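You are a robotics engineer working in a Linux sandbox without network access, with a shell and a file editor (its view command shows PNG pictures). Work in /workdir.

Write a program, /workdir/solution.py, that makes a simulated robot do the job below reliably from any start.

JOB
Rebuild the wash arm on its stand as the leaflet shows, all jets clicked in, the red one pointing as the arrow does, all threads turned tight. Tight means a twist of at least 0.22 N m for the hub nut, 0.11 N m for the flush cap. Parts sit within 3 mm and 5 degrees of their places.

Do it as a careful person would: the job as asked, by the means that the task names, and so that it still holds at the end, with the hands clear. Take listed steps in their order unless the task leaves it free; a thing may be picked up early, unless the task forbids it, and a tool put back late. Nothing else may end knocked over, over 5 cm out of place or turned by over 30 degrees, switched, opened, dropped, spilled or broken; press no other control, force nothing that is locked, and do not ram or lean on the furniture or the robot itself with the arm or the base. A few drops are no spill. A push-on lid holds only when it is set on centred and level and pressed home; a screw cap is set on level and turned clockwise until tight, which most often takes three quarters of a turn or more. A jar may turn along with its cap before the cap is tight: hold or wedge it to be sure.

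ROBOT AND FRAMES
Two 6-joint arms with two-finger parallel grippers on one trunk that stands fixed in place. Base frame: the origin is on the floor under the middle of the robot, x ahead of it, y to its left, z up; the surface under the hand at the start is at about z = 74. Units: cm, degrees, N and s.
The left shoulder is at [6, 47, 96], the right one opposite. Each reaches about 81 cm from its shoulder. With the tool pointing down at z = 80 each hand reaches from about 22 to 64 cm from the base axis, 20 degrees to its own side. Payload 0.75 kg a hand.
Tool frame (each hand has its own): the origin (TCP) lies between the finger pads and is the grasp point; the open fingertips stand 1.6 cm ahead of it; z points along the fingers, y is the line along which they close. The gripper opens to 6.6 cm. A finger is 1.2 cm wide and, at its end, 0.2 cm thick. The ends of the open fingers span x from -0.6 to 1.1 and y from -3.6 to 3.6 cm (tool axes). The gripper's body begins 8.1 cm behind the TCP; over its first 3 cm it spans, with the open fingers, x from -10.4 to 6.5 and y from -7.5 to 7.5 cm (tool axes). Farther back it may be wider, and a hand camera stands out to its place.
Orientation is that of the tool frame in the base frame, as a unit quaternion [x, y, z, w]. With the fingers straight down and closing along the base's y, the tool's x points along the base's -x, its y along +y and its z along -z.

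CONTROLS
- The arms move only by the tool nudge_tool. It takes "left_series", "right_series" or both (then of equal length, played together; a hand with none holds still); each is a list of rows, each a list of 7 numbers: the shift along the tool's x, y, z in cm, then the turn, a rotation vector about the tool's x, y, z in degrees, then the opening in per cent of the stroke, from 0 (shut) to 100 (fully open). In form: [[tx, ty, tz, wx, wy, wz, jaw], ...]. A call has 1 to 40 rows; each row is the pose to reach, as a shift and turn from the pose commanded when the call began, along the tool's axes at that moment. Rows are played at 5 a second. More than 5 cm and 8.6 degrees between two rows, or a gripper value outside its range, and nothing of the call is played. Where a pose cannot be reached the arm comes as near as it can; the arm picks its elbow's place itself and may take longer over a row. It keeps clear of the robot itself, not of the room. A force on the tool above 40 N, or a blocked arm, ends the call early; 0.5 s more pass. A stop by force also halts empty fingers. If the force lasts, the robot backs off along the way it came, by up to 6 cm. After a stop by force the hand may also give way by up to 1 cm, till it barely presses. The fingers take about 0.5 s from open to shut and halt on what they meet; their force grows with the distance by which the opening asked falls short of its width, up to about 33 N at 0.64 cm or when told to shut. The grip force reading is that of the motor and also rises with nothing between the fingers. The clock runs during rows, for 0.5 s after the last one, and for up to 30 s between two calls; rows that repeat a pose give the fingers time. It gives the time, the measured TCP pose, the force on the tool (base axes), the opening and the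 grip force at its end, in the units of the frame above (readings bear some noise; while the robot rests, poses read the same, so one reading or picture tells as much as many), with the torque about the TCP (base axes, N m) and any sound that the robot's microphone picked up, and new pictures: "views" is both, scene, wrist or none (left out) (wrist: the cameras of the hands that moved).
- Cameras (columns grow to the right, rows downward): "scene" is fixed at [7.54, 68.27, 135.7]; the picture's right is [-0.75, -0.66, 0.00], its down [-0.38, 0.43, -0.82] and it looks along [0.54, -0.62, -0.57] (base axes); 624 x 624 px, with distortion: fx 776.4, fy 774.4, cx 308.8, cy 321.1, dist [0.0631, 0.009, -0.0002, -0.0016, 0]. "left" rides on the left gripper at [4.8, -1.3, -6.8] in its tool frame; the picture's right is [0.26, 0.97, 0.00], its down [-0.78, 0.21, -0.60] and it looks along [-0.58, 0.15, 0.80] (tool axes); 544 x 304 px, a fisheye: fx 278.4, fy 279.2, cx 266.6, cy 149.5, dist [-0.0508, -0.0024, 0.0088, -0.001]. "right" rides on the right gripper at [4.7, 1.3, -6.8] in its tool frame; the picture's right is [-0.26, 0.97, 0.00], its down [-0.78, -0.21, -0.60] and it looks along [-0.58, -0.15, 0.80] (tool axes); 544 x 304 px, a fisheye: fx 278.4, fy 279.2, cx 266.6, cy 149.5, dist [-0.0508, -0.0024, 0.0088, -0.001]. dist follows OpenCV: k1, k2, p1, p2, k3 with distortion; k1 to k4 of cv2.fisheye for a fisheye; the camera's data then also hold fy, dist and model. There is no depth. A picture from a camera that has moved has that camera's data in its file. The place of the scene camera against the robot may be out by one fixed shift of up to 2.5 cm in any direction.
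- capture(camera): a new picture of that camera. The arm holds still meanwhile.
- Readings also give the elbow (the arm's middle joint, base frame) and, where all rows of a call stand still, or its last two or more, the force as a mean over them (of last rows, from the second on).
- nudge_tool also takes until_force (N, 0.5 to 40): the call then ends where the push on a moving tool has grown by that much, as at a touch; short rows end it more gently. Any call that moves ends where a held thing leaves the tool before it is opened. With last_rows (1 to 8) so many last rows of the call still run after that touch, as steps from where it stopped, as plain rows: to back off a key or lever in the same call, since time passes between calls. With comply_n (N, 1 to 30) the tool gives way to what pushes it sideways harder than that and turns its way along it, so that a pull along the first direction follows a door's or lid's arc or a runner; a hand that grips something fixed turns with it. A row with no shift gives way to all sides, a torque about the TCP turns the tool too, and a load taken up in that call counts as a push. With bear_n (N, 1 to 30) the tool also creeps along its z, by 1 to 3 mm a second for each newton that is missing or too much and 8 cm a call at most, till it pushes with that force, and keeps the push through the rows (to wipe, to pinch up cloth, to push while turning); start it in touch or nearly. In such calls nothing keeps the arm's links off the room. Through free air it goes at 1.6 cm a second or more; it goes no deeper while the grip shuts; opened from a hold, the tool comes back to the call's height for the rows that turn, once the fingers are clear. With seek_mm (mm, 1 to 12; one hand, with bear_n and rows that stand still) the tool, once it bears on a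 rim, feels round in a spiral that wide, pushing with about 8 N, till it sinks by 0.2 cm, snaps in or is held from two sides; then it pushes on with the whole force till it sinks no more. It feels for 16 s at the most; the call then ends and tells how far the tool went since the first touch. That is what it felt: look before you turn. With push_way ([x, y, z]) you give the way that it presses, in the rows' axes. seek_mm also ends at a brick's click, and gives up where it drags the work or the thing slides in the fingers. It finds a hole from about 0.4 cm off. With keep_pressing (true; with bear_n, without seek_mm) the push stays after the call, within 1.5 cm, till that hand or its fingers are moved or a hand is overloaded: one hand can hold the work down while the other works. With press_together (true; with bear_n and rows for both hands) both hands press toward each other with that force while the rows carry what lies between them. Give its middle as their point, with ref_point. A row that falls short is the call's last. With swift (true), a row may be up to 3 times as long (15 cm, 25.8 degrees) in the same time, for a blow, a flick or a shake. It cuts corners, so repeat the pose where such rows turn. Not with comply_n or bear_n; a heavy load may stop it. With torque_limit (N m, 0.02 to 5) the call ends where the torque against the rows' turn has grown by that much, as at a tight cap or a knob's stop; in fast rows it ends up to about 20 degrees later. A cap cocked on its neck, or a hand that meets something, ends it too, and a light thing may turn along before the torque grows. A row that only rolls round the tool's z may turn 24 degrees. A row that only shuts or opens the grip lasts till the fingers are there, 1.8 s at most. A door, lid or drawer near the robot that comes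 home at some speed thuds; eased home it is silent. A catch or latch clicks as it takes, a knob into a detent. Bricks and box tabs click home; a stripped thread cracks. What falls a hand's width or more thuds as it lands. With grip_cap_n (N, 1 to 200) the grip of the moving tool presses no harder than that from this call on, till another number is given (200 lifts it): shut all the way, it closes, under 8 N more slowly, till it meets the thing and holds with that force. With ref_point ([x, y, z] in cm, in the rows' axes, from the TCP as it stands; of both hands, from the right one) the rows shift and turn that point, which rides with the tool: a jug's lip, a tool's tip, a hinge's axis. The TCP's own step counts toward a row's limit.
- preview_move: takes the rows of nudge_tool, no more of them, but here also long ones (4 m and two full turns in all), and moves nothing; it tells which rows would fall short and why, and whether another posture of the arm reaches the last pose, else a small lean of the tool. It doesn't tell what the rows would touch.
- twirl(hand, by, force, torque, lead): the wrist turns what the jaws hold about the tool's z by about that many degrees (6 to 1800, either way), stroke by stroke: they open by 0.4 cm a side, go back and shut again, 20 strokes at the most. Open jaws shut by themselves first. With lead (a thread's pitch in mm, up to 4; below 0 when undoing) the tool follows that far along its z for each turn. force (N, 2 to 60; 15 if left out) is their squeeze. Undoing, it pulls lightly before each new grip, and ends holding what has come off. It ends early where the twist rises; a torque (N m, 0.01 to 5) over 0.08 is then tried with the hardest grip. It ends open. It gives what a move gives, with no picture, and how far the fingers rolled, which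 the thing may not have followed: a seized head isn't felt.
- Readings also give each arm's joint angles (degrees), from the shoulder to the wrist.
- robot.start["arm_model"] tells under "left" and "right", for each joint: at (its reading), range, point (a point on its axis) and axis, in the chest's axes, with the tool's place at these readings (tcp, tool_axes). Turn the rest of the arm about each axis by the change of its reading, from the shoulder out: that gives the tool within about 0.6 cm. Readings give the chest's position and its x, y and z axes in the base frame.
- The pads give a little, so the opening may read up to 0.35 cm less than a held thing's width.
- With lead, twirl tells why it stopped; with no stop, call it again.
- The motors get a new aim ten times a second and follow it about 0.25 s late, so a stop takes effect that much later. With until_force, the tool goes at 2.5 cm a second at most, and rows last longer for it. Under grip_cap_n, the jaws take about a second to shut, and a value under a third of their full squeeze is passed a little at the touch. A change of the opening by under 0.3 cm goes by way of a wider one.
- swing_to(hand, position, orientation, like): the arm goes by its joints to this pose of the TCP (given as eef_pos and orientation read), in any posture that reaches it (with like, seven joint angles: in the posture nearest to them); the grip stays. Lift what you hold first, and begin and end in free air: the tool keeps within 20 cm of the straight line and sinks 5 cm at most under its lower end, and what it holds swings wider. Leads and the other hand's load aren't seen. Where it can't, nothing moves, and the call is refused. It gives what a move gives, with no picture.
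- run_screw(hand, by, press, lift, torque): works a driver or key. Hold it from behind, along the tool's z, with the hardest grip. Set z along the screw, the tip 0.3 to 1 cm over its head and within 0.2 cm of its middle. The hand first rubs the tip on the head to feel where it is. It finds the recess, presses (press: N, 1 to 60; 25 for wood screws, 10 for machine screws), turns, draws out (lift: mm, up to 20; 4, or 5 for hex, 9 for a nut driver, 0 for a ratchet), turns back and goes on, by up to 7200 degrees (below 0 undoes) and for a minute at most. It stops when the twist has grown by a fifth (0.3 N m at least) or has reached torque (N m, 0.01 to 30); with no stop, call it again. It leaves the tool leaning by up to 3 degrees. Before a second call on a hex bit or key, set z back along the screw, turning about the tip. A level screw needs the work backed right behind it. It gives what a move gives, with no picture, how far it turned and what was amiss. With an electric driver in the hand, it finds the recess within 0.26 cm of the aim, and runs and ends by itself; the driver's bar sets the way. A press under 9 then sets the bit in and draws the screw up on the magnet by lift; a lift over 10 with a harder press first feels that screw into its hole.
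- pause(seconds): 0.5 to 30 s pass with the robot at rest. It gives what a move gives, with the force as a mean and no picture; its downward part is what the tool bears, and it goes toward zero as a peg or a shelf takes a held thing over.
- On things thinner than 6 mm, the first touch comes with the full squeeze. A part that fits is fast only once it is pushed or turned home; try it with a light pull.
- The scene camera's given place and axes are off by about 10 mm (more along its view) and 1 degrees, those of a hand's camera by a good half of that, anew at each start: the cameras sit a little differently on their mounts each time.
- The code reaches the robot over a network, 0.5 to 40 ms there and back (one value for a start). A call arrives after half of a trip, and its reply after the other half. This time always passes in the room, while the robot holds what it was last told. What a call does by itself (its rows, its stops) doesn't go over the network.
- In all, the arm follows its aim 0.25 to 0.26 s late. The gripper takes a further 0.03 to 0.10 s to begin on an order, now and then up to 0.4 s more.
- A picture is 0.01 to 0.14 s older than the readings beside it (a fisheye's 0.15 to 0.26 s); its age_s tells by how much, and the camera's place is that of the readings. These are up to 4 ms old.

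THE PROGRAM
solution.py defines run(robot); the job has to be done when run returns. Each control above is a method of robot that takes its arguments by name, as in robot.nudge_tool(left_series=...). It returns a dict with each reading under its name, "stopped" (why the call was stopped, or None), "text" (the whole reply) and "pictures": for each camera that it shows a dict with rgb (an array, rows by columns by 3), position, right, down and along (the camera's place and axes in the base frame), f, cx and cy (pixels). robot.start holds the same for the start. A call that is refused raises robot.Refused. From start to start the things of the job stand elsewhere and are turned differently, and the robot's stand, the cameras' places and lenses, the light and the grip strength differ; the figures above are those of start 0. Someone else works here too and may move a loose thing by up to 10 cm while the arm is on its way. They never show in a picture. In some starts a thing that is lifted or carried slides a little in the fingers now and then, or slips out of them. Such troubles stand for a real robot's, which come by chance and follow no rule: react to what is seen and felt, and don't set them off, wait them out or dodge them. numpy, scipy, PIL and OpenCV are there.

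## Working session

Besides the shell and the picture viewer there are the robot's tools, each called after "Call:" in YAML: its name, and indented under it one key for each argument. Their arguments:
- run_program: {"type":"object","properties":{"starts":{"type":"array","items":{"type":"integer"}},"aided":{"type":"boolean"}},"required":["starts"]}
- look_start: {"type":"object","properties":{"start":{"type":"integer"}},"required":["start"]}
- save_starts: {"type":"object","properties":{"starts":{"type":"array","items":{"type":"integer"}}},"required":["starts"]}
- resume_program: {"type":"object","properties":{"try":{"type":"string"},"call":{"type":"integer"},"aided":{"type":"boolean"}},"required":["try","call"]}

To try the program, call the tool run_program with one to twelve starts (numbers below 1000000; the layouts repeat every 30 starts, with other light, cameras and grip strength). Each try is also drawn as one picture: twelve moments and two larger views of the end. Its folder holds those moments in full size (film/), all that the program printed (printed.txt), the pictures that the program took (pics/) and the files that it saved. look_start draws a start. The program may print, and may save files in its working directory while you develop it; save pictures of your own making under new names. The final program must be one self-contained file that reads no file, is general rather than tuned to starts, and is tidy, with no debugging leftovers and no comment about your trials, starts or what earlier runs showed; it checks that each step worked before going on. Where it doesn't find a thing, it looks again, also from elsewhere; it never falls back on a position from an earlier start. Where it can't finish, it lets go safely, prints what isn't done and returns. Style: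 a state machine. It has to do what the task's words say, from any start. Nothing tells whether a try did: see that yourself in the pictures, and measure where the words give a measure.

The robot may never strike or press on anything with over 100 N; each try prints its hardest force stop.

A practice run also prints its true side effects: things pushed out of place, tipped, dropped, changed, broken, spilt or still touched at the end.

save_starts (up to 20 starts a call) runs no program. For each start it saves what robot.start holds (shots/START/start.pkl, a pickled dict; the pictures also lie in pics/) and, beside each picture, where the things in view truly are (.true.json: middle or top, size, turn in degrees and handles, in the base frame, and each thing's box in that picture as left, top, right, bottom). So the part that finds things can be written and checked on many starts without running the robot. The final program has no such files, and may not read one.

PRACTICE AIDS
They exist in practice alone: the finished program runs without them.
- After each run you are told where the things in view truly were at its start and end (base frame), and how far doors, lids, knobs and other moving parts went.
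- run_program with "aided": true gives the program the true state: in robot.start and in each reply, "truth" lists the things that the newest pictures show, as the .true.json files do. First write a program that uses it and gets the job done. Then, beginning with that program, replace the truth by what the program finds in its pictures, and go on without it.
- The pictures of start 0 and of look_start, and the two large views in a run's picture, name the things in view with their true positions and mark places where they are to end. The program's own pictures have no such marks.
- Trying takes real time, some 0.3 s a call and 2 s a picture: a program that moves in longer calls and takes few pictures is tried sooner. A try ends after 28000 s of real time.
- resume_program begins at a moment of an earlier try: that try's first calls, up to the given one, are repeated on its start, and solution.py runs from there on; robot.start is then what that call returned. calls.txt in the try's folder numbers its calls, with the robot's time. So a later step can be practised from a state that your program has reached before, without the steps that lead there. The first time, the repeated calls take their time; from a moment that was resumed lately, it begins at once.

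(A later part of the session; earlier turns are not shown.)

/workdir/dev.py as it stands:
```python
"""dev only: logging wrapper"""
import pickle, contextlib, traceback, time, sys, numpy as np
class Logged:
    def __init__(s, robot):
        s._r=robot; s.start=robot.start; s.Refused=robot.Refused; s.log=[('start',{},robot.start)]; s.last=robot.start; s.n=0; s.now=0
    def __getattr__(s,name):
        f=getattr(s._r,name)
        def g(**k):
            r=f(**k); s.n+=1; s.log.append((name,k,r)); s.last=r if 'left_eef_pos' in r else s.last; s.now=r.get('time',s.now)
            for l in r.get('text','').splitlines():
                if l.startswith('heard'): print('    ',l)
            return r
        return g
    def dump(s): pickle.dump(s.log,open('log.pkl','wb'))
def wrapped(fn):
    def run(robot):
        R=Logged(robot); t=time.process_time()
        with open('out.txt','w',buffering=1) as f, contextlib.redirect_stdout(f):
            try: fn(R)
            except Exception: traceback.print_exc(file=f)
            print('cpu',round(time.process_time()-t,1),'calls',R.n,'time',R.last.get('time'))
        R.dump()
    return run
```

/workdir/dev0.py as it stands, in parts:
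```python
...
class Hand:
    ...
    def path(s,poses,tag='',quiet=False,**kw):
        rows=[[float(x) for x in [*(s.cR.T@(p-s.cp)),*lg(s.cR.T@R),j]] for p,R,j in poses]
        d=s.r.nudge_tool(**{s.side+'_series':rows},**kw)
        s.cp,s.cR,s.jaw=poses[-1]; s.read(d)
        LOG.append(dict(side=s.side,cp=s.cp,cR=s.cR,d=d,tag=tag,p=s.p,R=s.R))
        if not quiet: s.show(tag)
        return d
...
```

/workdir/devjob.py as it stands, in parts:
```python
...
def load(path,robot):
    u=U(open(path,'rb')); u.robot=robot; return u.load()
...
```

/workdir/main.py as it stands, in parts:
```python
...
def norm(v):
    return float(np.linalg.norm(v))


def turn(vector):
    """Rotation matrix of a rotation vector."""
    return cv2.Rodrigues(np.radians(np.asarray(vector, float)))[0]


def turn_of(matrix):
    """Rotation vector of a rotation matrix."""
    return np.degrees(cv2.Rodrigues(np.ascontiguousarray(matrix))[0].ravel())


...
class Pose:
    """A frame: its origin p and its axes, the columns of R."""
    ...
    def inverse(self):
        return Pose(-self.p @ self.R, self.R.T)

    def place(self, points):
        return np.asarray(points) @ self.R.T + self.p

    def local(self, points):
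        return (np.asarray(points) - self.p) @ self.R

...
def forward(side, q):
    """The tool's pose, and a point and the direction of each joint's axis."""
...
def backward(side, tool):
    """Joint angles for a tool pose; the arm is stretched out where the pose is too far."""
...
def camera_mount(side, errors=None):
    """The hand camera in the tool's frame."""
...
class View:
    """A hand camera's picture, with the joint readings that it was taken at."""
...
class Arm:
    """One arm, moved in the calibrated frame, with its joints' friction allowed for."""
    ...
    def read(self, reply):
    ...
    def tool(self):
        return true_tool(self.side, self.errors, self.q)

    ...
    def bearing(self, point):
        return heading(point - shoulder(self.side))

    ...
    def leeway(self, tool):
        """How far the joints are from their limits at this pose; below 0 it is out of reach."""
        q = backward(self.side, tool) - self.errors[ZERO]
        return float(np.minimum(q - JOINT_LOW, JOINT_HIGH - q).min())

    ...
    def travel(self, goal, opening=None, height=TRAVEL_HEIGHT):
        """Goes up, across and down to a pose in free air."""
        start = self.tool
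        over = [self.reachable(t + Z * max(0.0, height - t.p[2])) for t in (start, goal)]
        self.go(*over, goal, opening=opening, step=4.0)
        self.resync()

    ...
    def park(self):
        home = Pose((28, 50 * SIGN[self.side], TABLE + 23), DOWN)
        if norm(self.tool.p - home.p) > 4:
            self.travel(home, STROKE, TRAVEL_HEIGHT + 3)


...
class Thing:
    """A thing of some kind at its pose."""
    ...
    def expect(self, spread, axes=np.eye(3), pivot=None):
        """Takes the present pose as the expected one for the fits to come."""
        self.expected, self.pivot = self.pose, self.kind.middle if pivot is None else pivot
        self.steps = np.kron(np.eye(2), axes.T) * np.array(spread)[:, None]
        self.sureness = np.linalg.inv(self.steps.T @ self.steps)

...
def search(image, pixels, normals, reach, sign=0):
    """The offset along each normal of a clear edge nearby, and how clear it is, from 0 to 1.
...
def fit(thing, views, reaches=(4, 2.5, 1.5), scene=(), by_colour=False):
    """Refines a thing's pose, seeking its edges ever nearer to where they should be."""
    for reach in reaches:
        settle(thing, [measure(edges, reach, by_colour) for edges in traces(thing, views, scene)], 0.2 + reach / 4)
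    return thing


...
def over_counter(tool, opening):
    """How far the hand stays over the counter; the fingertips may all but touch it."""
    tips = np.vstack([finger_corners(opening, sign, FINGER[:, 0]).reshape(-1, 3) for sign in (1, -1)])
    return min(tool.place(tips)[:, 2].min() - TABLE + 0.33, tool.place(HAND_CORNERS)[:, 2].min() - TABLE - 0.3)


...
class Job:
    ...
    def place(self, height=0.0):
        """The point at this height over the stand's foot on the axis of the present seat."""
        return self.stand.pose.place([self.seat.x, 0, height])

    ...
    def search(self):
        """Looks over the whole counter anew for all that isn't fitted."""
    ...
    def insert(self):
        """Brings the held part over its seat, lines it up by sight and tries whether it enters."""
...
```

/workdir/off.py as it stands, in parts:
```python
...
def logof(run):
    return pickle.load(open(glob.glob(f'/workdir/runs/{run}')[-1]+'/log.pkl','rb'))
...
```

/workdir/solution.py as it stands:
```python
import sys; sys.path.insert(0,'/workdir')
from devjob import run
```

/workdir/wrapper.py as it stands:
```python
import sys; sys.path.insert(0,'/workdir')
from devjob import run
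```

```bash
cd /workdir && cat > t25.py <<'E'
# depth bias of held parts: free fit in the first held view vs. pose at the grip
import sys,re,glob,pickle,numpy as np, main as M, devjob as DJ
from off import logof, pool, drawn
import cv2
np.set_printoptions(precision=2,suppress=True,linewidth=200)
def picks(run):
    t=open(f'runs/{run}/out.txt').read()
    S=[(int(m[1]),m[2],m.end()) for m in re.finditer(r'^\[(\d+) t=\S+\] (\w+)',t,re.M)]
    out=[]
    for a,b in zip(S,S[1:]):
        if a[1]=='pick' and b[1] in('insert','put_down'):
            m=re.search(r'held \S+ \[(.*?)\] d \[(.*?)\]',t[a[2]:b[2]]); out.append((run,b[0],np.array(m[2].split(),float)))
    return out
def cases():
    for run in ('025_start36','026_start61','026_start88'):
        L=logof(run); first=min(int(l.split()[0]) for l in open(f'runs/{run}/snap/index'))
        for _,n,d in picks(run):
            J,name=DJ.load(f'runs/{run}/snap/{n}.pkl',None); v=M.View(J.arm,L[n-first][2]['pictures'][J.arm.side])
            yield run,n,J,v,J.held+-d
if __name__=='__main__':
  for run,n,J,v,h0 in cases():
    t=M.Thing(J.part.kind,v.tool@J.held); t.expect((.5,.5,.5,.5,3,1),v.tool.R); M.fit(t,[v],(3,2,1.5,1.5))
    d=v.tool.local(t.middle)-h0.place(t.kind.middle); ray=h0.place(t.kind.middle)-M.camera_mount(J.arm.side,J.arm.errors).p
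    print(run[-2:],n,J.arm.side[0],t.kind.name,'lean %.0f'%J.grasp.lean,d,'along %.2f of %.1f'%(d@ray/M.norm(ray),M.norm(ray)),'w',J.arm.width)
E
export OMP_NUM_THREADS=1 OPENBLAS_NUM_THREADS=1; time python3 t25.py | sort -k4,5
```

```text
61 153 l bearing bush lean 0 [ 0.04 -0.01  0.15] along 0.11 of 9.0 w 1.53
88 170 l bearing bush lean 0 [0.07 0.02 0.1 ] along 0.06 of 10.7 w 1.52
36 772 r drive jet lean 0 [ 0.05 -0.    0.08] along 0.04 of 9.5 w 1.46
61 979 r drive jet lean 0 [ 0.06 -0.01  0.17] along 0.12 of 9.3 w 1.47
88 1015 r drive jet lean -90 [0.19 0.04 0.09] along -0.03 of 10.7 w 1.46
36 410 r flush cap lean 10 [0.09 0.01 0.05] along -0.00 of 9.4 w 2.59
36 434 l flush cap lean 0 [ 0.07  0.02 -0.1 ] along -0.11 of 10.5 w 2.58
36 494 r flush cap lean 0 [0.09 0.03 0.04] along -0.02 of 9.2 w 2.59
61 426 r flush cap lean 0 [-0.03  0.02 -0.15] along -0.12 of 8.9 w 2.57
61 498 r flush cap lean -60 [ 0.01  0.02 -0.06] along -0.06 of 8.8 w 2.59
61 527 l flush cap lean 0 [ 0.01 -0.01 -0.06] along -0.06 of 8.5 w 2.5
88 111 l flush cap lean 0 [ 0.1  -0.   -0.05] along -0.09 of 10.4 w 2.51
88 355 l flush cap lean 0 [ 0.09 -0.02 -0.04] along -0.08 of 10.4 w 2.49
88 402 r flush cap lean 0 [ 0.21  0.02 -0.08] along -0.18 of 10.7 w 2.48
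61 286 l hub nut lean -50 [-0.03  0.   -0.04] along -0.02 of 8.6 w 3.3
61 329 r hub nut lean 0 [0.04 0.   0.09] along 0.06 of 9.1 w 3.27
88 275 l hub nut lean 0 [-0.01  0.01 -0.05] along -0.04 of 10.4 w 3.23
36 545 l spray jet lean -45 [-0.02  0.02 -0.02] along -0.01 of 10.3 w 1.49
36 565 l spray jet lean 0 [ 0.04  0.   -0.04] along -0.05 of 10.2 w 1.47
36 601 r spray jet lean 0 [0.05 0.05 0.07] along 0.02 of 9.6 w 1.45
36 651 r spray jet lean 0 [0.08 0.03 0.03] along -0.02 of 9.4 w 1.46
36 681 r spray jet lean 0 [ 0.03  0.02 -0.03] along -0.04 of 9.5 w 1.42
36 717 r spray jet lean 20 [0.15 0.02 0.02] along -0.06 of 9.1 w 1.5
36 741 r spray jet lean 0 [ 0.12  0.03 -0.14] along -0.19 of 9.5 w 1.48
61 580 r spray jet lean 0 [ 0.1  -0.    0.04] along -0.01 of 9.1 w 1.47
61 626 r spray jet lean 0 [ 0.09 -0.    0.13] along 0.07 of 9.2 w 1.47
61 717 r spray jet lean 0 [ 0.09  0.02 -0.16] along -0.19 of 9.5 w 1.47
61 767 r spray jet lean -42 [ 0.12 -0.01 -0.28] along -0.30 of 9.0 w 1.45
61 789 r spray jet lean 0 [-0.01  0.   -0.04] along -0.03 of 9.4 w 1.45
61 823 r spray jet lean 90 [ 0.02  0.02 -0.16] along -0.15 of 9.2 w 1.48
61 852 r spray jet lean -50 [ 0.03  0.02 -0.11] along -0.11 of 9.3 w 1.47
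61 874 r spray jet lean 0 [0.02 0.   0.2 ] along 0.16 of 9.2 w 1.46
61 95 r spray jet lean 0 [0.02 0.01 0.03] along 0.02 of 9.3 w 1.47
88 601 l spray jet lean 0 [ 0.13 -0.03 -0.15] along -0.20 of 10.6 w 1.45
88 636 r spray jet lean 0 [ 0.18  0.04 -0.27] along -0.33 of 10.8 w 1.46
88 691 r spray jet lean 0 [ 0.3   0.06 -0.17] along -0.31 of 10.8 w 1.45
88 830 r spray jet lean 0 [ 0.2   0.03 -0.14] along -0.23 of 10.9 w 1.44
88 89 r spray jet lean 0 [ 0.2   0.06 -0.18] along -0.27 of 10.7 w 1.48
88 894 r spray jet lean 0 [ 0.15  0.02 -0.15] along -0.21 of 10.8 w 1.41
88 929 r spray jet lean -50 [ 0.16  0.04 -0.07] along -0.15 of 10.7 w 1.47
88 951 r spray jet lean 0 [ 0.21  0.01 -0.13] along -0.22 of 11.0 w 1.45
61 232 l thrust washer lean 0 [ 0.08  0.   -0.06] along -0.08 of 8.8 w 2.96
88 240 l thrust washer lean 0 [ 0.07 -0.01 -0.19] along -0.20 of 10.7 w 2.88
61 190 l wash arm lean 0 [ 0.02 -0.01 -0.04] along -0.05 of 8.5 w 4.38
88 199 l wash arm lean 0 [ 0.02  0.01 -0.04] along -0.04 of 10.6 w 4.28
real	0m0.770s
user	0m0.614s
sys	0m0.134s
```

```bash
cd /workdir && for r in 025_start36 026_start61 026_start88; do awk '/^\[/{s=$3; if(s=="insert")printf "\n%s %s %s:",$1,$4 $5,$6} s=="insert"&&/sink miss/{sub(/ *sink miss/,""); printf "%s",$0} s=="pick"&&/part/{}' runs/$r/out.txt; done; echo; grep -h "part .* d " runs/026_start88/out.txt | awk '{print $(NF-2)}' | tr -d ']' | tr '\n' ' '
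```

```text
[434 flushcap -14.3: [-0.01  0.03  0.11]
[494 flushcap 14.3: [ 0.03 -0.05 -0.  ]
[565 sprayjet -10.5: [-0.04 -0.04  0.1 ]
[601 sprayjet -7.5: [ 0.    0.05 -0.24]
[651 sprayjet -4.5: [0.1  0.04 0.02]
[681 sprayjet 4.5: [-0.03  0.08 -0.06]
[741 sprayjet 7.5: [ 0.09 -0.13 -0.08]
[772 drivejet 10.5: [ 0.09 -0.08 -0.07]
[153 bearingbush 0.0: [ 0.06 -0.    0.1 ]
[190 washarm 0.0: [ 0.02 -0.15  0.43]
[232 thrustwasher 0.0: [-0.02  0.04 -0.2 ]
[329 hubnut 0.0: [-0.14 -0.07 -0.22]
[426 flushcap -14.3: [-0.08 -0.   -0.21]
[527 flushcap 14.3: [-0.02  0.03 -0.42] [ 0.03  0.06 -0.15]
[580 sprayjet -10.5: [-0.17  0.11  0.01]
[626 sprayjet -7.5: [ 0.05 -0.28 -0.6 ] [ 0.04 -0.18 -0.61] [-0.04  0.07  0.05]
[717 sprayjet -4.5: [ 0.05  0.01 -0.03]
[789 sprayjet 4.5: [ 0.01 -0.02 -0.08]
[874 sprayjet 7.5: [ 0.13 -0.19 -0.68] [ 0.13 -0.22 -0.55] [-0.01 -0.18 -0.73] [-0.13  0.12 -0.09]
[979 drivejet 10.5: [ 0.01  0.1  -0.16]
[170 bearingbush 0.0: [ 0.02 -0.13  0.08]
[199 washarm 0.0: [-0.05 -0.1   0.05]
[240 thrustwasher 0.0: [ 0.05 -0.1   0.21]
[275 hubnut 0.0: [-0.01  0.06 -0.11]
[355 flushcap -14.3: [-0.04 -0.01 -0.04]
[402 flushcap 14.3: [-0.05 -0.03  0.01]
[601 sprayjet -10.5: [ 0.2  -0.07 -0.06]
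[636 sprayjet -7.5: [ 0.06 -0.25 -0.49] [ 0.02 -0.25 -0.21]
[691 sprayjet -4.5: [-0.07 -0.14 -0.91] [-0.06 -0.28 -1.2 ] [-0.   -0.21 -0.87] [-0.22 -0.23 -0.85] [-0.26 -0.13 -0.8 ] [ 0.09 -0.03 -0.61]
[830 sprayjet -4.5: [-0.06 -0.22 -0.8 ] [-0.03 -0.05 -0.04]
[894 sprayjet 4.5: [-0.14  0.07  0.  ]
[951 sprayjet 7.5: [-0.12 -0.1  -0.9 ] [-0.07 -0.19 -0.92] [-0.01 -0.15 -0.92] [ 0.18 -0.18 -0.13]
0.04 0.03  0.02 0.07 0.06 0.03 0.06  0.03 0.06 0.06 -0.03 0.02 0.02 0.04 0.06 0.07 0.02 -0.02 0.05 0.05 0.05 0.04 0.06  0.04 0.02 0.01 0.05 0.04 0.02 -0.02 
```

```bash
cd /workdir && cat > exp2.py <<'E'
import sys; sys.path.insert(0,'/workdir')
from devjob import *
@wrapped
def run(robot):
    arm=M.Arm(robot,'left'); other=M.Arm(robot,'right'); other.park(); arm.travel(M.Pose((32,10,92),M.DOWN)); rng=np.random.default_rng(0); O=M.forward('left',arm.command)[0].inverse(); out=[]
    while len(out)<500:
        p=np.array([rng.uniform(19,36),rng.uniform(-25,55),rng.uniform(75.5,92)]); b=arm.bearing(p)
        R=M.turn(M.Z*(b+rng.normal()*35))@M.turn(-M.Y*rng.choice([0,0,15,30,45]))@M.turn(M.Z*rng.uniform(-180,180))@M.DOWN
        t=M.Pose(p,R)
        if arm.leeway(t)<2 or M.over_counter(t,3)<0: continue
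        s=O@t
        try: r=robot.preview_move(left_series=[[*map(float,s.p),*map(float,M.turn_of(s.R)),100]])['text']
        except robot.Refused as e: r='REFUSED '+str(e)
        out.append((p,R,r))
    pickle.dump(out,open('pv.pkl','wb'))
E
cp exp2.py solution.py
```

```text
(no output)
```

Call:
run_program:
  starts: [6]

```text
start 6: the program ran to its end; ended at 22 s after 502 calls; force stops 0; side effects: none; picture: runs/030_start6/film.png
truly, at the start (base frame, cm): service stand middle [41.7, 1.8, 78.7], turned -68.0 degrees; bearing bush middle [59.8, 1.2, 75.5], turned 66.0 degrees; wash arm middle [57.3, 30.5, 77.1], turned 4.0 degrees; thrust washer middle [54.5, 16.4, 74.4], turned -32.0 degrees; hub nut middle [60.3, 15.1, 75.0], turned 169.0 degrees; flush cap middle [58.6, -16.9, 75.1], turned 116.0 degrees; flush cap middle [59.2, -24.6, 75.9], turned 24.0 degrees; spray jet middle [59.6, -9.6, 75.4], turned -51.0 degrees; spray jet middle [35.4, -25.0, 75.4], turned 13.0 degrees; spray jet middle [41.3, -17.8, 75.4], turned -81.0 degrees; spray jet middle [57.8, -43.2, 75.4], turned 117.0 degrees; spray jet middle [64.8, 5.3, 75.4], turned 16.0 degrees; drive jet middle [36.3, -14.9, 75.4], turned -128.0 degrees; jet board middle [52.0, -31.0, 74.9], turned -90.0 degrees; arm board middle [56.7, 33.6, 74.7], turned -92.0 degrees
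truly, at the end (base frame, cm): service stand middle [41.7, 1.8, 78.7], turned -68.0 degrees; bearing bush middle [59.8, 1.2, 75.5], turned 66.0 degrees; wash arm middle [57.3, 30.5, 77.1], turned 4.0 degrees; thrust washer middle [54.5, 16.4, 74.4], turned -32.0 degrees; hub nut middle [60.3, 15.1, 75.0], turned 169.0 degrees; flush cap middle [58.6, -16.9, 75.1], turned 116.0 degrees; flush cap middle [59.2, -24.6, 75.9], turned 24.0 degrees; spray jet middle [59.6, -9.6, 75.4], turned -51.0 degrees; spray jet middle [35.4, -25.0, 75.4], turned 13.0 degrees; spray jet middle [41.3, -17.8, 75.4], turned -81.0 degrees; spray jet middle [57.8, -43.2, 75.4], turned 117.0 degrees; spray jet middle [64.8, 5.3, 75.4], turned 16.0 degrees; drive jet middle [36.3, -14.9, 75.4], turned -128.0 degrees; jet board middle [52.0, -31.0, 74.9], turned -90.0 degrees; arm board middle [56.7, 33.6, 74.7], turned -92.0 degrees
```

```bash
cd /workdir && cp wrapper.py solution.py; tail -3 runs/030*/out.txt; python3 - <<'E'
import pickle,glob,re,collections
D=pickle.load(open(glob.glob('runs/030*/pv.pkl')[0],'rb'))
for k,v in collections.Counter(re.sub(r'[-\d.]+','#',d[2])[:330] for d in D).most_common(12): print(v,k)
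E
```

```text
cpu 0.6 calls 502 time 5.7
408 every row is in reach
59 left hand would fall short: row # (row #: joint # at its end (# is at the shoulder); short by # cm and # degrees; another posture of the arm reaches the last pose)
17 left hand would fall short: row # (row #: the arm would meet the robot's body; short by # cm and # degrees; no clear posture reaches the last pose from here)
12 left hand would fall short: row # (row #: the arm would meet the robot's body; short by # cm and # degrees; no clear posture reaches the last pose from here; it does with the tool turned by [#, #, #] degrees about the base axes)
2 left hand would fall short: row # (row #: joint # at its end (# is at the shoulder); short by # cm and # degrees; no clear posture reaches the last pose from here; it does with the tool turned by [#, #, #] degrees about the base axes)
1 left hand would fall short: row # (row #: the arm can't take that pose from this posture; short by # cm and # degrees; another posture of the arm reaches the last pose)
1 left hand would fall short: row # (row #: joint # at its end (# is at the shoulder); short by # cm and # degrees; no clear posture reaches the last pose from here)
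```

```bash
cd /workdir && cat > t26.py <<'E'
import pickle,glob,re,collections,numpy as np, main as M
np.set_printoptions(precision=1,suppress=True,linewidth=200)
D=pickle.load(open(glob.glob('runs/030*/pv.pkl')[0],'rb')); rows=[]
for p,R,r in D:
    if 'at its end' in r or "can't take" in r: continue
    t=M.Pose(p,R); q=M.backward('left',t); _,P,_=M.forward('left',q); c=t.place(M.HAND_CORNERS)
    rows.append(('body' in r,p,P[4],P[2],c[c[:,0].argmin()],q[0],re.findall(r'short by ([\d.]+)',r)))
for b,*x in sorted(rows,key=lambda r:r[2][1]):
    if b or (x[1][0]<22 and abs(x[1][1])<22 ) or x[4]<-69: print('BODY' if b else '  ok','tcp',x[0],'wrist',x[1],'elbow',x[2],'corner',x[3],'q1 %.0f'%x[4],x[5])
E
python3 t26.py | cut -c1-140
```

```text
BODY tcp [ 19.8 -11.1  80.8] wrist [ 19.8 -11.1 100.7] elbow [ 12.9  18.  102.8] corner [ 10.6 -20.1 100.8] q1 -77 ['4.3']
  ok tcp [ 27.  -14.6  86.5] wrist [ 14.   -9.1 100.7] elbow [  9.9  19.5 108.8] corner [  4.3 -10.5  92.4] q1 -82 []
  ok tcp [24.  -8.7 89. ] wrist [ 24.   -8.7 109. ] elbow [ 14.8  19.8 106.9] corner [ 14.8 -17.7 109. ] q1 -72 []
  ok tcp [ 19.8 -17.3  86.1] wrist [ 15.1  -8.5 103.4] elbow [ 10.4  20.3 110.3] corner [  2.8 -12.  101.9] q1 -81 []
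BODY tcp [ 27.2 -14.5  80.6] wrist [14.4 -8.4 94.7] elbow [ 10.3  18.7 106.8] corner [  7.5 -14.6  91.2] q1 -81 ['1.0']
  ok tcp [ 34.2 -16.7  86.9] wrist [ 22.8  -8.3 101. ] elbow [ 14.3  19.8 107.2] corner [12.5 -9.6 93.5] q1 -73 []
  ok tcp [ 35.5 -14.4  89.6] wrist [ 22.9  -8.  103.8] elbow [ 14.2  20.3 108.4] corner [ 16.  -14.4 100.5] q1 -73 []
  ok tcp [25.  -7.5 87.5] wrist [ 25.   -7.5 107.4] elbow [ 15.2  20.8 108.9] corner [ 15.2  -8.6 107.5] q1 -71 []
  ok tcp [ 28.1 -10.4  88.3] wrist [ 25.4  -6.  107.6] elbow [ 15.1  22.  111.1] corner [ 17.9 -12.5 108.1] q1 -70 []
  ok tcp [ 22.3 -19.6  88.3] wrist [ 25.8  -5.9 102.4] elbow [ 15.6  21.3 109.6] corner [12.8 -8.1 90.9] q1 -70 []
BODY tcp [ 19.5 -19.7  76. ] wrist [22.5 -5.9 90.1] elbow [ 14.7  19.  104.8] corner [ 11.6 -10.5  80.1] q1 -73 ['8.4']
  ok tcp [21.5 -5.6 90.7] wrist [ 21.5  -5.6 110.7] elbow [ 13.   23.1 113.7] corner [ 13.5 -11.4 110.7] q1 -74 []
  ok tcp [ 23.2 -10.5  86.3] wrist [ 22.   -5.4 105.5] elbow [ 13.5  22.4 112.6] corner [ 12.5  -3.  104.4] q1 -73 []
  ok tcp [ 27.4 -10.   90.1] wrist [ 25.5  -5.2 109.4] elbow [ 15.1  22.7 112.3] corner [ 18.4   1.3 107.1] q1 -70 []
  ok tcp [21.  -5.2 88.8] wrist [ 21.   -5.2 108.8] elbow [ 12.8  23.2 113.9] corner [ 12.3 -14.7 108.8] q1 -74 []
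  ok tcp [ 21.5 -18.   87.7] wrist [ 15.6  -5.2 101.8] elbow [ 10.6  22.1 113.2] corner [ 6.6 -4.7 97.6] q1 -80 []
  ok tcp [22.4 -5.1 81.5] wrist [ 22.4  -5.1 101.5] elbow [ 13.9  21.9 111.6] corner [  9.8  -2.6 101.5] q1 -73 []
  ok tcp [ 32.  -14.6  80.7] wrist [21.6 -5.  94.8] elbow [ 14.   20.4 108.8] corner [ 13.2 -14.7  95.2] q1 -73 []
  ok tcp [25.  -5.  82.6] wrist [ 25.   -5.  102.6] elbow [ 15.1  22.  111.1] corner [ 12.3  -3.3 102.6] q1 -70 []
  ok tcp [21.3 -4.8 87.6] wrist [ 21.3  -4.8 107.5] elbow [ 13.   23.3 114. ] corner [12.7 -5.9 96.6] q1 -74 []
  ok tcp [ 23.4 -18.6  90.5] wrist [ 21.3  -4.6 104.6] elbow [ 13.2  22.9 113.4] corner [  9.   -7.8 105.9] q1 -73 []
  ok tcp [35.3 -5.3 89.5] wrist [ 21.2  -4.5 103.7] elbow [ 13.2  22.8 113.2] corner [12.2 -3.6 94.6] q1 -74 []
  ok tcp [19.5 -9.1 85. ] wrist [ 17.2  -4.4 104.3] elbow [ 11.2  23.2 114.4] corner [  5.2  -8.8 104. ] q1 -78 []
  ok tcp [19.7 -9.5 91.1] wrist [ 20.4  -4.4 110.4] elbow [ 12.4  24.1 115.3] corner [10.6 -4.1 98.4] q1 -74 []
  ok tcp [34.1 -2.2 83.8] wrist [ 24.2  -3.5 101.1] elbow [ 14.8  22.7 112.3] corner [16.2 -6.9 96.3] q1 -70 []
  ok tcp [24.3 -3.4 89.7] wrist [ 24.3  -3.4 109.7] elbow [ 14.2  24.4 114.9] corner [ 11.9  -7.  109.7] q1 -70 []
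  ok tcp [ 21.5 -17.4  91.5] wrist [ 22.9  -3.4 105.6] elbow [ 13.7  23.8 114.4] corner [12.9 -8.7 95.1] q1 -71 []
  ok tcp [ 34.2 -11.4  78. ] wrist [22.8 -3.1 92.1] elbow [ 14.9  20.6 108.7] corner [14.9 -8.1 88.8] q1 -71 []
BODY tcp [21.6 -5.9 82.2] wrist [12.1 -2.9 99.5] elbow [  8.9  22.9 114.6] corner [ 0.9 -5.6 93.9] q1 -83 ['2.5']
  ok tcp [22.8 -2.5 90.8] wrist [ 22.8  -2.5 110.8] elbow [ 13.3  25.4 116.4] corner [ 12.9  -3.3 110.8] q1 -71 []
  ok tcp [27.5 -5.1 80.9] wrist [ 23.3  -2.  100.2] elbow [ 14.4  23.3 113.5] corner [13.6 -3.1 98.3] q1 -71 []
BODY tcp [21.7 -1.7 80.9] wrist [ 21.7  -1.7 100.9] elbow [ 13.5  23.8 114.4] corner [ 12.6   2.3 100.9] q1 -72 ['1.2']
  ok tcp [ 20.  -15.2  91.6] wrist [ 23.4  -1.4 105.7] elbow [ 13.9  25.1 115.9] corner [ 12.6 -11.7 101.4] q1 -70 []
BODY tcp [21.6 -6.9 83. ] wrist [ 8.8 -1.  97.1] elbow [  7.4  23.1 115. ] corner [ 2.1  1.2 90.1] q1 -87 ['2.1']
  ok tcp [19.6 -5.5 85.6] wrist [ 19.8  -0.4 104.9] elbow [ 12.2  25.9 117.3] corner [10.4 -0.1 92.7] q1 -74 []
  ok tcp [24.8 -0.7 84.5] wrist [ 14.9   0.4 101.8] elbow [ 10.1  25.6 117.4] corner [ 6.6  3.  96.9] q1 -79 []
BODY tcp [21.1  0.7 80.8] wrist [ 21.1   0.7 100.7] elbow [ 13.1  25.2 116.2] corner [ 12.5   5.6 100.8] q1 -72 ['1.9']
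  ok tcp [21.8  1.  81. ] wrist [ 21.8   1.  100.9] elbow [ 13.5  25.4 116.3] corner [ 12.3  -1.6 101. ] q1 -71 []
BODY tcp [20.4 -5.1 78.4] wrist [12.7  1.4 95.7] elbow [  9.4  23.7 115.5] corner [ 3.8  2.2 91.5] q1 -82 ['5.5']
  ok tcp [30.  -5.7 83.2] wrist [ 23.1   1.4 100.5] elbow [ 14.1  25.4 116.1] corner [ 16.5  -6.1 101. ] q1 -69 []
BODY tcp [20.  -7.6 76.3] wrist [10.   2.4 90.5] elbow [  8.3  21.9 113.3] corner [ 1.2 -6.8 90.9] q1 -85 ['9.7']
  ok tcp [33.4 -1.4 85.2] wrist [20.3  3.9 99.4] elbow [ 12.8  26.5 117.6] corner [12.3 -5.3 95.5] q1 -72 []
BODY tcp [20.6 -0.1 76.1] wrist [18.5  4.6 95.4] elbow [ 12.4  25.1 116.4] corner [ 5.7  4.4 94.1] q1 -74 ['5.2']
  ok tcp [28.2 -4.2 79.6] wrist [17.4  4.9 93.7] elbow [ 12.1  24.5 115.8] corner [ 9.6  5.1 87.6] q1 -75 []
BODY tcp [20.4 -0.2 82.5] wrist [ 21.1   5.  101.8] elbow [ 12.8  28.1 119.1] corner [10.8  0.8 91. ] q1 -70 ['0.5']
BODY tcp [20.6  2.4 78.6] wrist [16.9  6.  97.9] elbow [ 11.3  27.  118.5] corner [ 7.2  4.6 96.3] q1 -75 ['2.9']
BODY tcp [20.9  1.  82.1] wrist [12.5  6.4 99.4] elbow [  9.   28.1 119.8] corner [ 3.7  7.  94.9] q1 -81 ['2.1']
  ok tcp [26.5  4.8 84.6] wrist [ 21.7   6.6 103.9] elbow [ 12.6  29.9 120.5] corner [ 12.5   9.5 101.3] q1 -69 []
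  ok tcp [21.6  7.  82.5] wrist [ 21.6   7.  102.4] elbow [ 12.8  29.5 120.2] corner [  9.7   2.2 102.5] q1 -69 []
BODY tcp [21.9  7.8 79.5] wrist [21.9  7.8 99.5] elbow [ 13.5  28.7 119.3] corner [10.1  3.  99.5] q1 -68 ['1.4']
  ok tcp [20.8 -1.7 88.5] wrist [ 20.1   8.2 105.8] elbow [ 11.5  31.9 122.1] corner [ 11.4   3.9 108. ] q1 -70 []
BODY tcp [19.1  3.1 78.1] wrist [27.3  8.9 95.4] elbow [ 17.   27.3 116.7] corner [13.8  9.4 87.9] q1 -61 ['3.6']
BODY tcp [20.6 -0.3 78.8] wrist [24.3  8.9 96.1] elbow [ 15.3  27.6 117.7] corner [ 9.6  3.2 88.6] q1 -64 ['3.3']
BODY tcp [19.3  4.7 81. ] wrist [ 19.3   9.8 100.3] elbow [ 12.   30.3 121. ] corner [ 9.4  7.8 88.6] q1 -70 ['2.7']
  ok tcp [21.   5.2 83.9] wrist [ 20.5  10.3 103.2] elbow [ 11.9  32.  122. ] corner [  9.5  16.6 101.2] q1 -68 []
  ok tcp [20.8 11.2 82. ] wrist [ 20.8  11.2 102. ] elbow [ 12.2  31.9 121.9] corner [12.6  8.3 91. ] q1 -68 []
  ok tcp [21.4 11.3 85. ] wrist [ 21.4  11.3 105. ] elbow [ 11.8  33.5 122.8] corner [ 12.   14.5 105. ] q1 -67 []
  ok tcp [32.6  6.7 89.7] wrist [ 19.3  11.5 103.8] elbow [ 11.2  33.2 122.8] corner [10.2 12.5 94.9] q1 -69 []
  ok tcp [21.5  7.5 90.5] wrist [ 18.5  11.8 109.8] elbow [  9.8  36.4 124.5] corner [ 10.7  17.4 107.4] q1 -70 []
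  ok tcp [19.2  9.7 88.1] wrist [ 14.6  11.9 107.4] elbow [  8.7  35.9 124.4] corner [  7.2  18.  104.9] q1 -76 []
  ok tcp [19.3 13.2 87.8] wrist [ 19.3  13.2 107.7] elbow [ 10.2  36.4 124.4] corner [  6.8  15.9 107.8] q1 -68 []
  ok tcp [22.4  3.7 90.7] wrist [ 20.   13.4 108. ] elbow [ 10.4  36.6 124.4] corner [  9.3   6.8 110.3] q1 -67 []
BODY tcp [20.  14.1 78.7] wrist [20.  14.1 98.6] elbow [ 12.5  31.8 121.7] corner [10.4 11.7 98.7] q1 -67 ['3.6']
  ok tcp [20.6 14.3 91.2] wrist [ 20.6  14.3 111.1] elbow [  9.8  38.5 125.1] corner [ 12.4  17.3 100.2] q1 -66 []
BODY tcp [23.  17.9 77.5] wrist [ 9.  15.8 91.6] elbow [  7.9  27.3 119.3] corner [ 2.6 12.5 84.8] q1 -84 ['5.7']
  ok tcp [28.5 13.1 88.8] wrist [ 19.1  16.3 106.1] elbow [  9.9  37.8 124.9] corner [ 12.7   9.  104. ] q1 -67 []
  ok tcp [20.9 16.8 84.9] wrist [ 20.9  16.8 104.9] elbow [ 10.9  37.1 124.5] corner [ 12.3  11.8 104.9] q1 -64 []
BODY tcp [19.7 19.2 78.5] wrist [19.7 19.2 98.5] elbow [ 12.2  34.5 123.2] corner [10.6 23.2 98.5] q1 -64 ['2.5']
  ok tcp [29.1 24.5 89.7] wrist [ 19.5  21.7 107. ] elbow [  8.6  42.1 126.1] corner [ 12.   27.4 103.8] q1 -62 []
BODY tcp [20.  17.3 77.8] wrist [11.1 21.9 95.1] elbow [  8.9  32.8 122.9] corner [ 3.8 26.4 90.2] q1 -78 ['6.2']
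BODY tcp [25.1 20.7 80.8] wrist [11.1 22.4 94.9] elbow [  8.9  32.9 123. ] corner [ 4.4 24.8 88. ] q1 -78 ['2.4']
  ok tcp [22.8 17.7 85.3] wrist [10.4 24.5 99.5] elbow [  7.5  39.1 125.5] corner [ 3.4 18.1 96.4] q1 -79 []
BODY tcp [19.4 27.7 82.3] wrist [ 19.4  27.7 102.3] elbow [  9.   42.6 126.1] corner [  9.8  25.1 102.3] q1 -55 ['2.2']
BODY tcp [21.4 28.7 79.3] wrist [21.4 28.7 99.3] elbow [ 11.7  40.2 125.3] corner [13.8 18.3 99.3] q1 -50 ['3.3']
BODY tcp [25.1 19.7 77.4] wrist [24.9 29.6 94.7] elbow [ 17.   36.9 122.7] corner [12.6 32.8 92.7] q1 -43 ['0.3']
BODY tcp [27.  40.8 78.4] wrist [16.9 30.9 92.5] elbow [ 14.8  34.  122.2] corner [ 9.1 26.1 83.5] q1 -56 ['4.6']
BODY tcp [19.2 32.5 82.1] wrist [ 14.1  32.4 101.4] elbow [  6.2  46.6 126.6] corner [ 4.1 24.8 98.7] q1 -61 ['5.2']
BODY tcp [20.6 36.7 82.8] wrist [ 20.6  36.7 102.8] elbow [  5.7  47.2 126.6] corner [  9.4  43.  102.8] q1 -35 ['2.4']
BODY tcp [20.4 37.7 84.9] wrist [ 20.4  37.7 104.9] elbow [  2.8  49.1 126.3] corner [ 12.4  31.7 104.9] q1 -33 ['0.9']
```

```bash
cd /workdir && cat >> t26.py <<'E'
print('FIT')
S=[(M.Pose(p,R),'body' in r) for p,R,r in D if not('at its end' in r or "can't take" in r)]
S+=[(M.Pose((24.66,-16.25,77.9),M.Rotation.from_quat([0.666,0.681,-0.222,0.208]).as_matrix()),True),(M.Pose((25.44,-16.59,76.7),M.Rotation.from_quat([0.663,0.683,-0.224,0.21]).as_matrix()),True)]
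y=np.array([b for _,b in S]); P=np.array([t.p for t,_ in S]); R=np.array([t.R for t,_ in S])
best=[]
for cx in(-4,-2,0,2):
  for cz in(-6,-8,-10,-12):
    c=P+R@[cx,0,cz]
    for x0 in(6,9,12,15):
      for z0 in(74,78,81,84,87):
        d=np.hypot(np.maximum(c[:,0]-x0,0),np.maximum(c[:,2]-z0,0)); th=d[y].max(); best.append(((d[~y]<=th).sum(),cx,cz,x0,z0,round(th,1)))
print(sorted(best)[:10])
C=np.array([t.place(M.HAND_CORNERS) for t,_ in S]); best=[]
for x0 in(6,9,12,15,18):
  for z0 in(74,78,81,84,87,90):
    d=np.hypot(np.maximum(C[...,0]-x0,0),np.maximum(C[...,2]-z0,0)).min(1); th=d[y].max(); best.append(((d[~y]<=th).sum(),x0,z0,round(th,1)))
print(sorted(best)[:6])
E
python3 t26.py | sed -n '/FIT/,$p' | sed 's/np.int64//g; s/np.float64//g'
```

```text
FIT
[((20), -2, -8, 6, 78, (20.8)), ((20), -2, -8, 9, 81, (16.9)), ((21), -2, -10, 6, 81, (20.2)), ((22), -2, -12, 9, 84, (17.3)), ((22), -2, -10, 12, 84, (13.9)), ((23), 0, -6, 9, 78, (17.2)), ((24), -2, -8, 15, 84, (10.6)), ((24), -2, -6, 6, 74, (22.4)), ((24), 0, -10, 6, 81, (20.0)), ((24), 0, -8, 6, 78, (20.7))]
[((86), 15, 87, (3.6)), ((86), 18, 90, (0.4)), ((87), 6, 84, (11.8)), ((88), 12, 87, (5.8)), ((90), 9, 84, (9.6)), ((93), 6, 81, (13.6))]
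```

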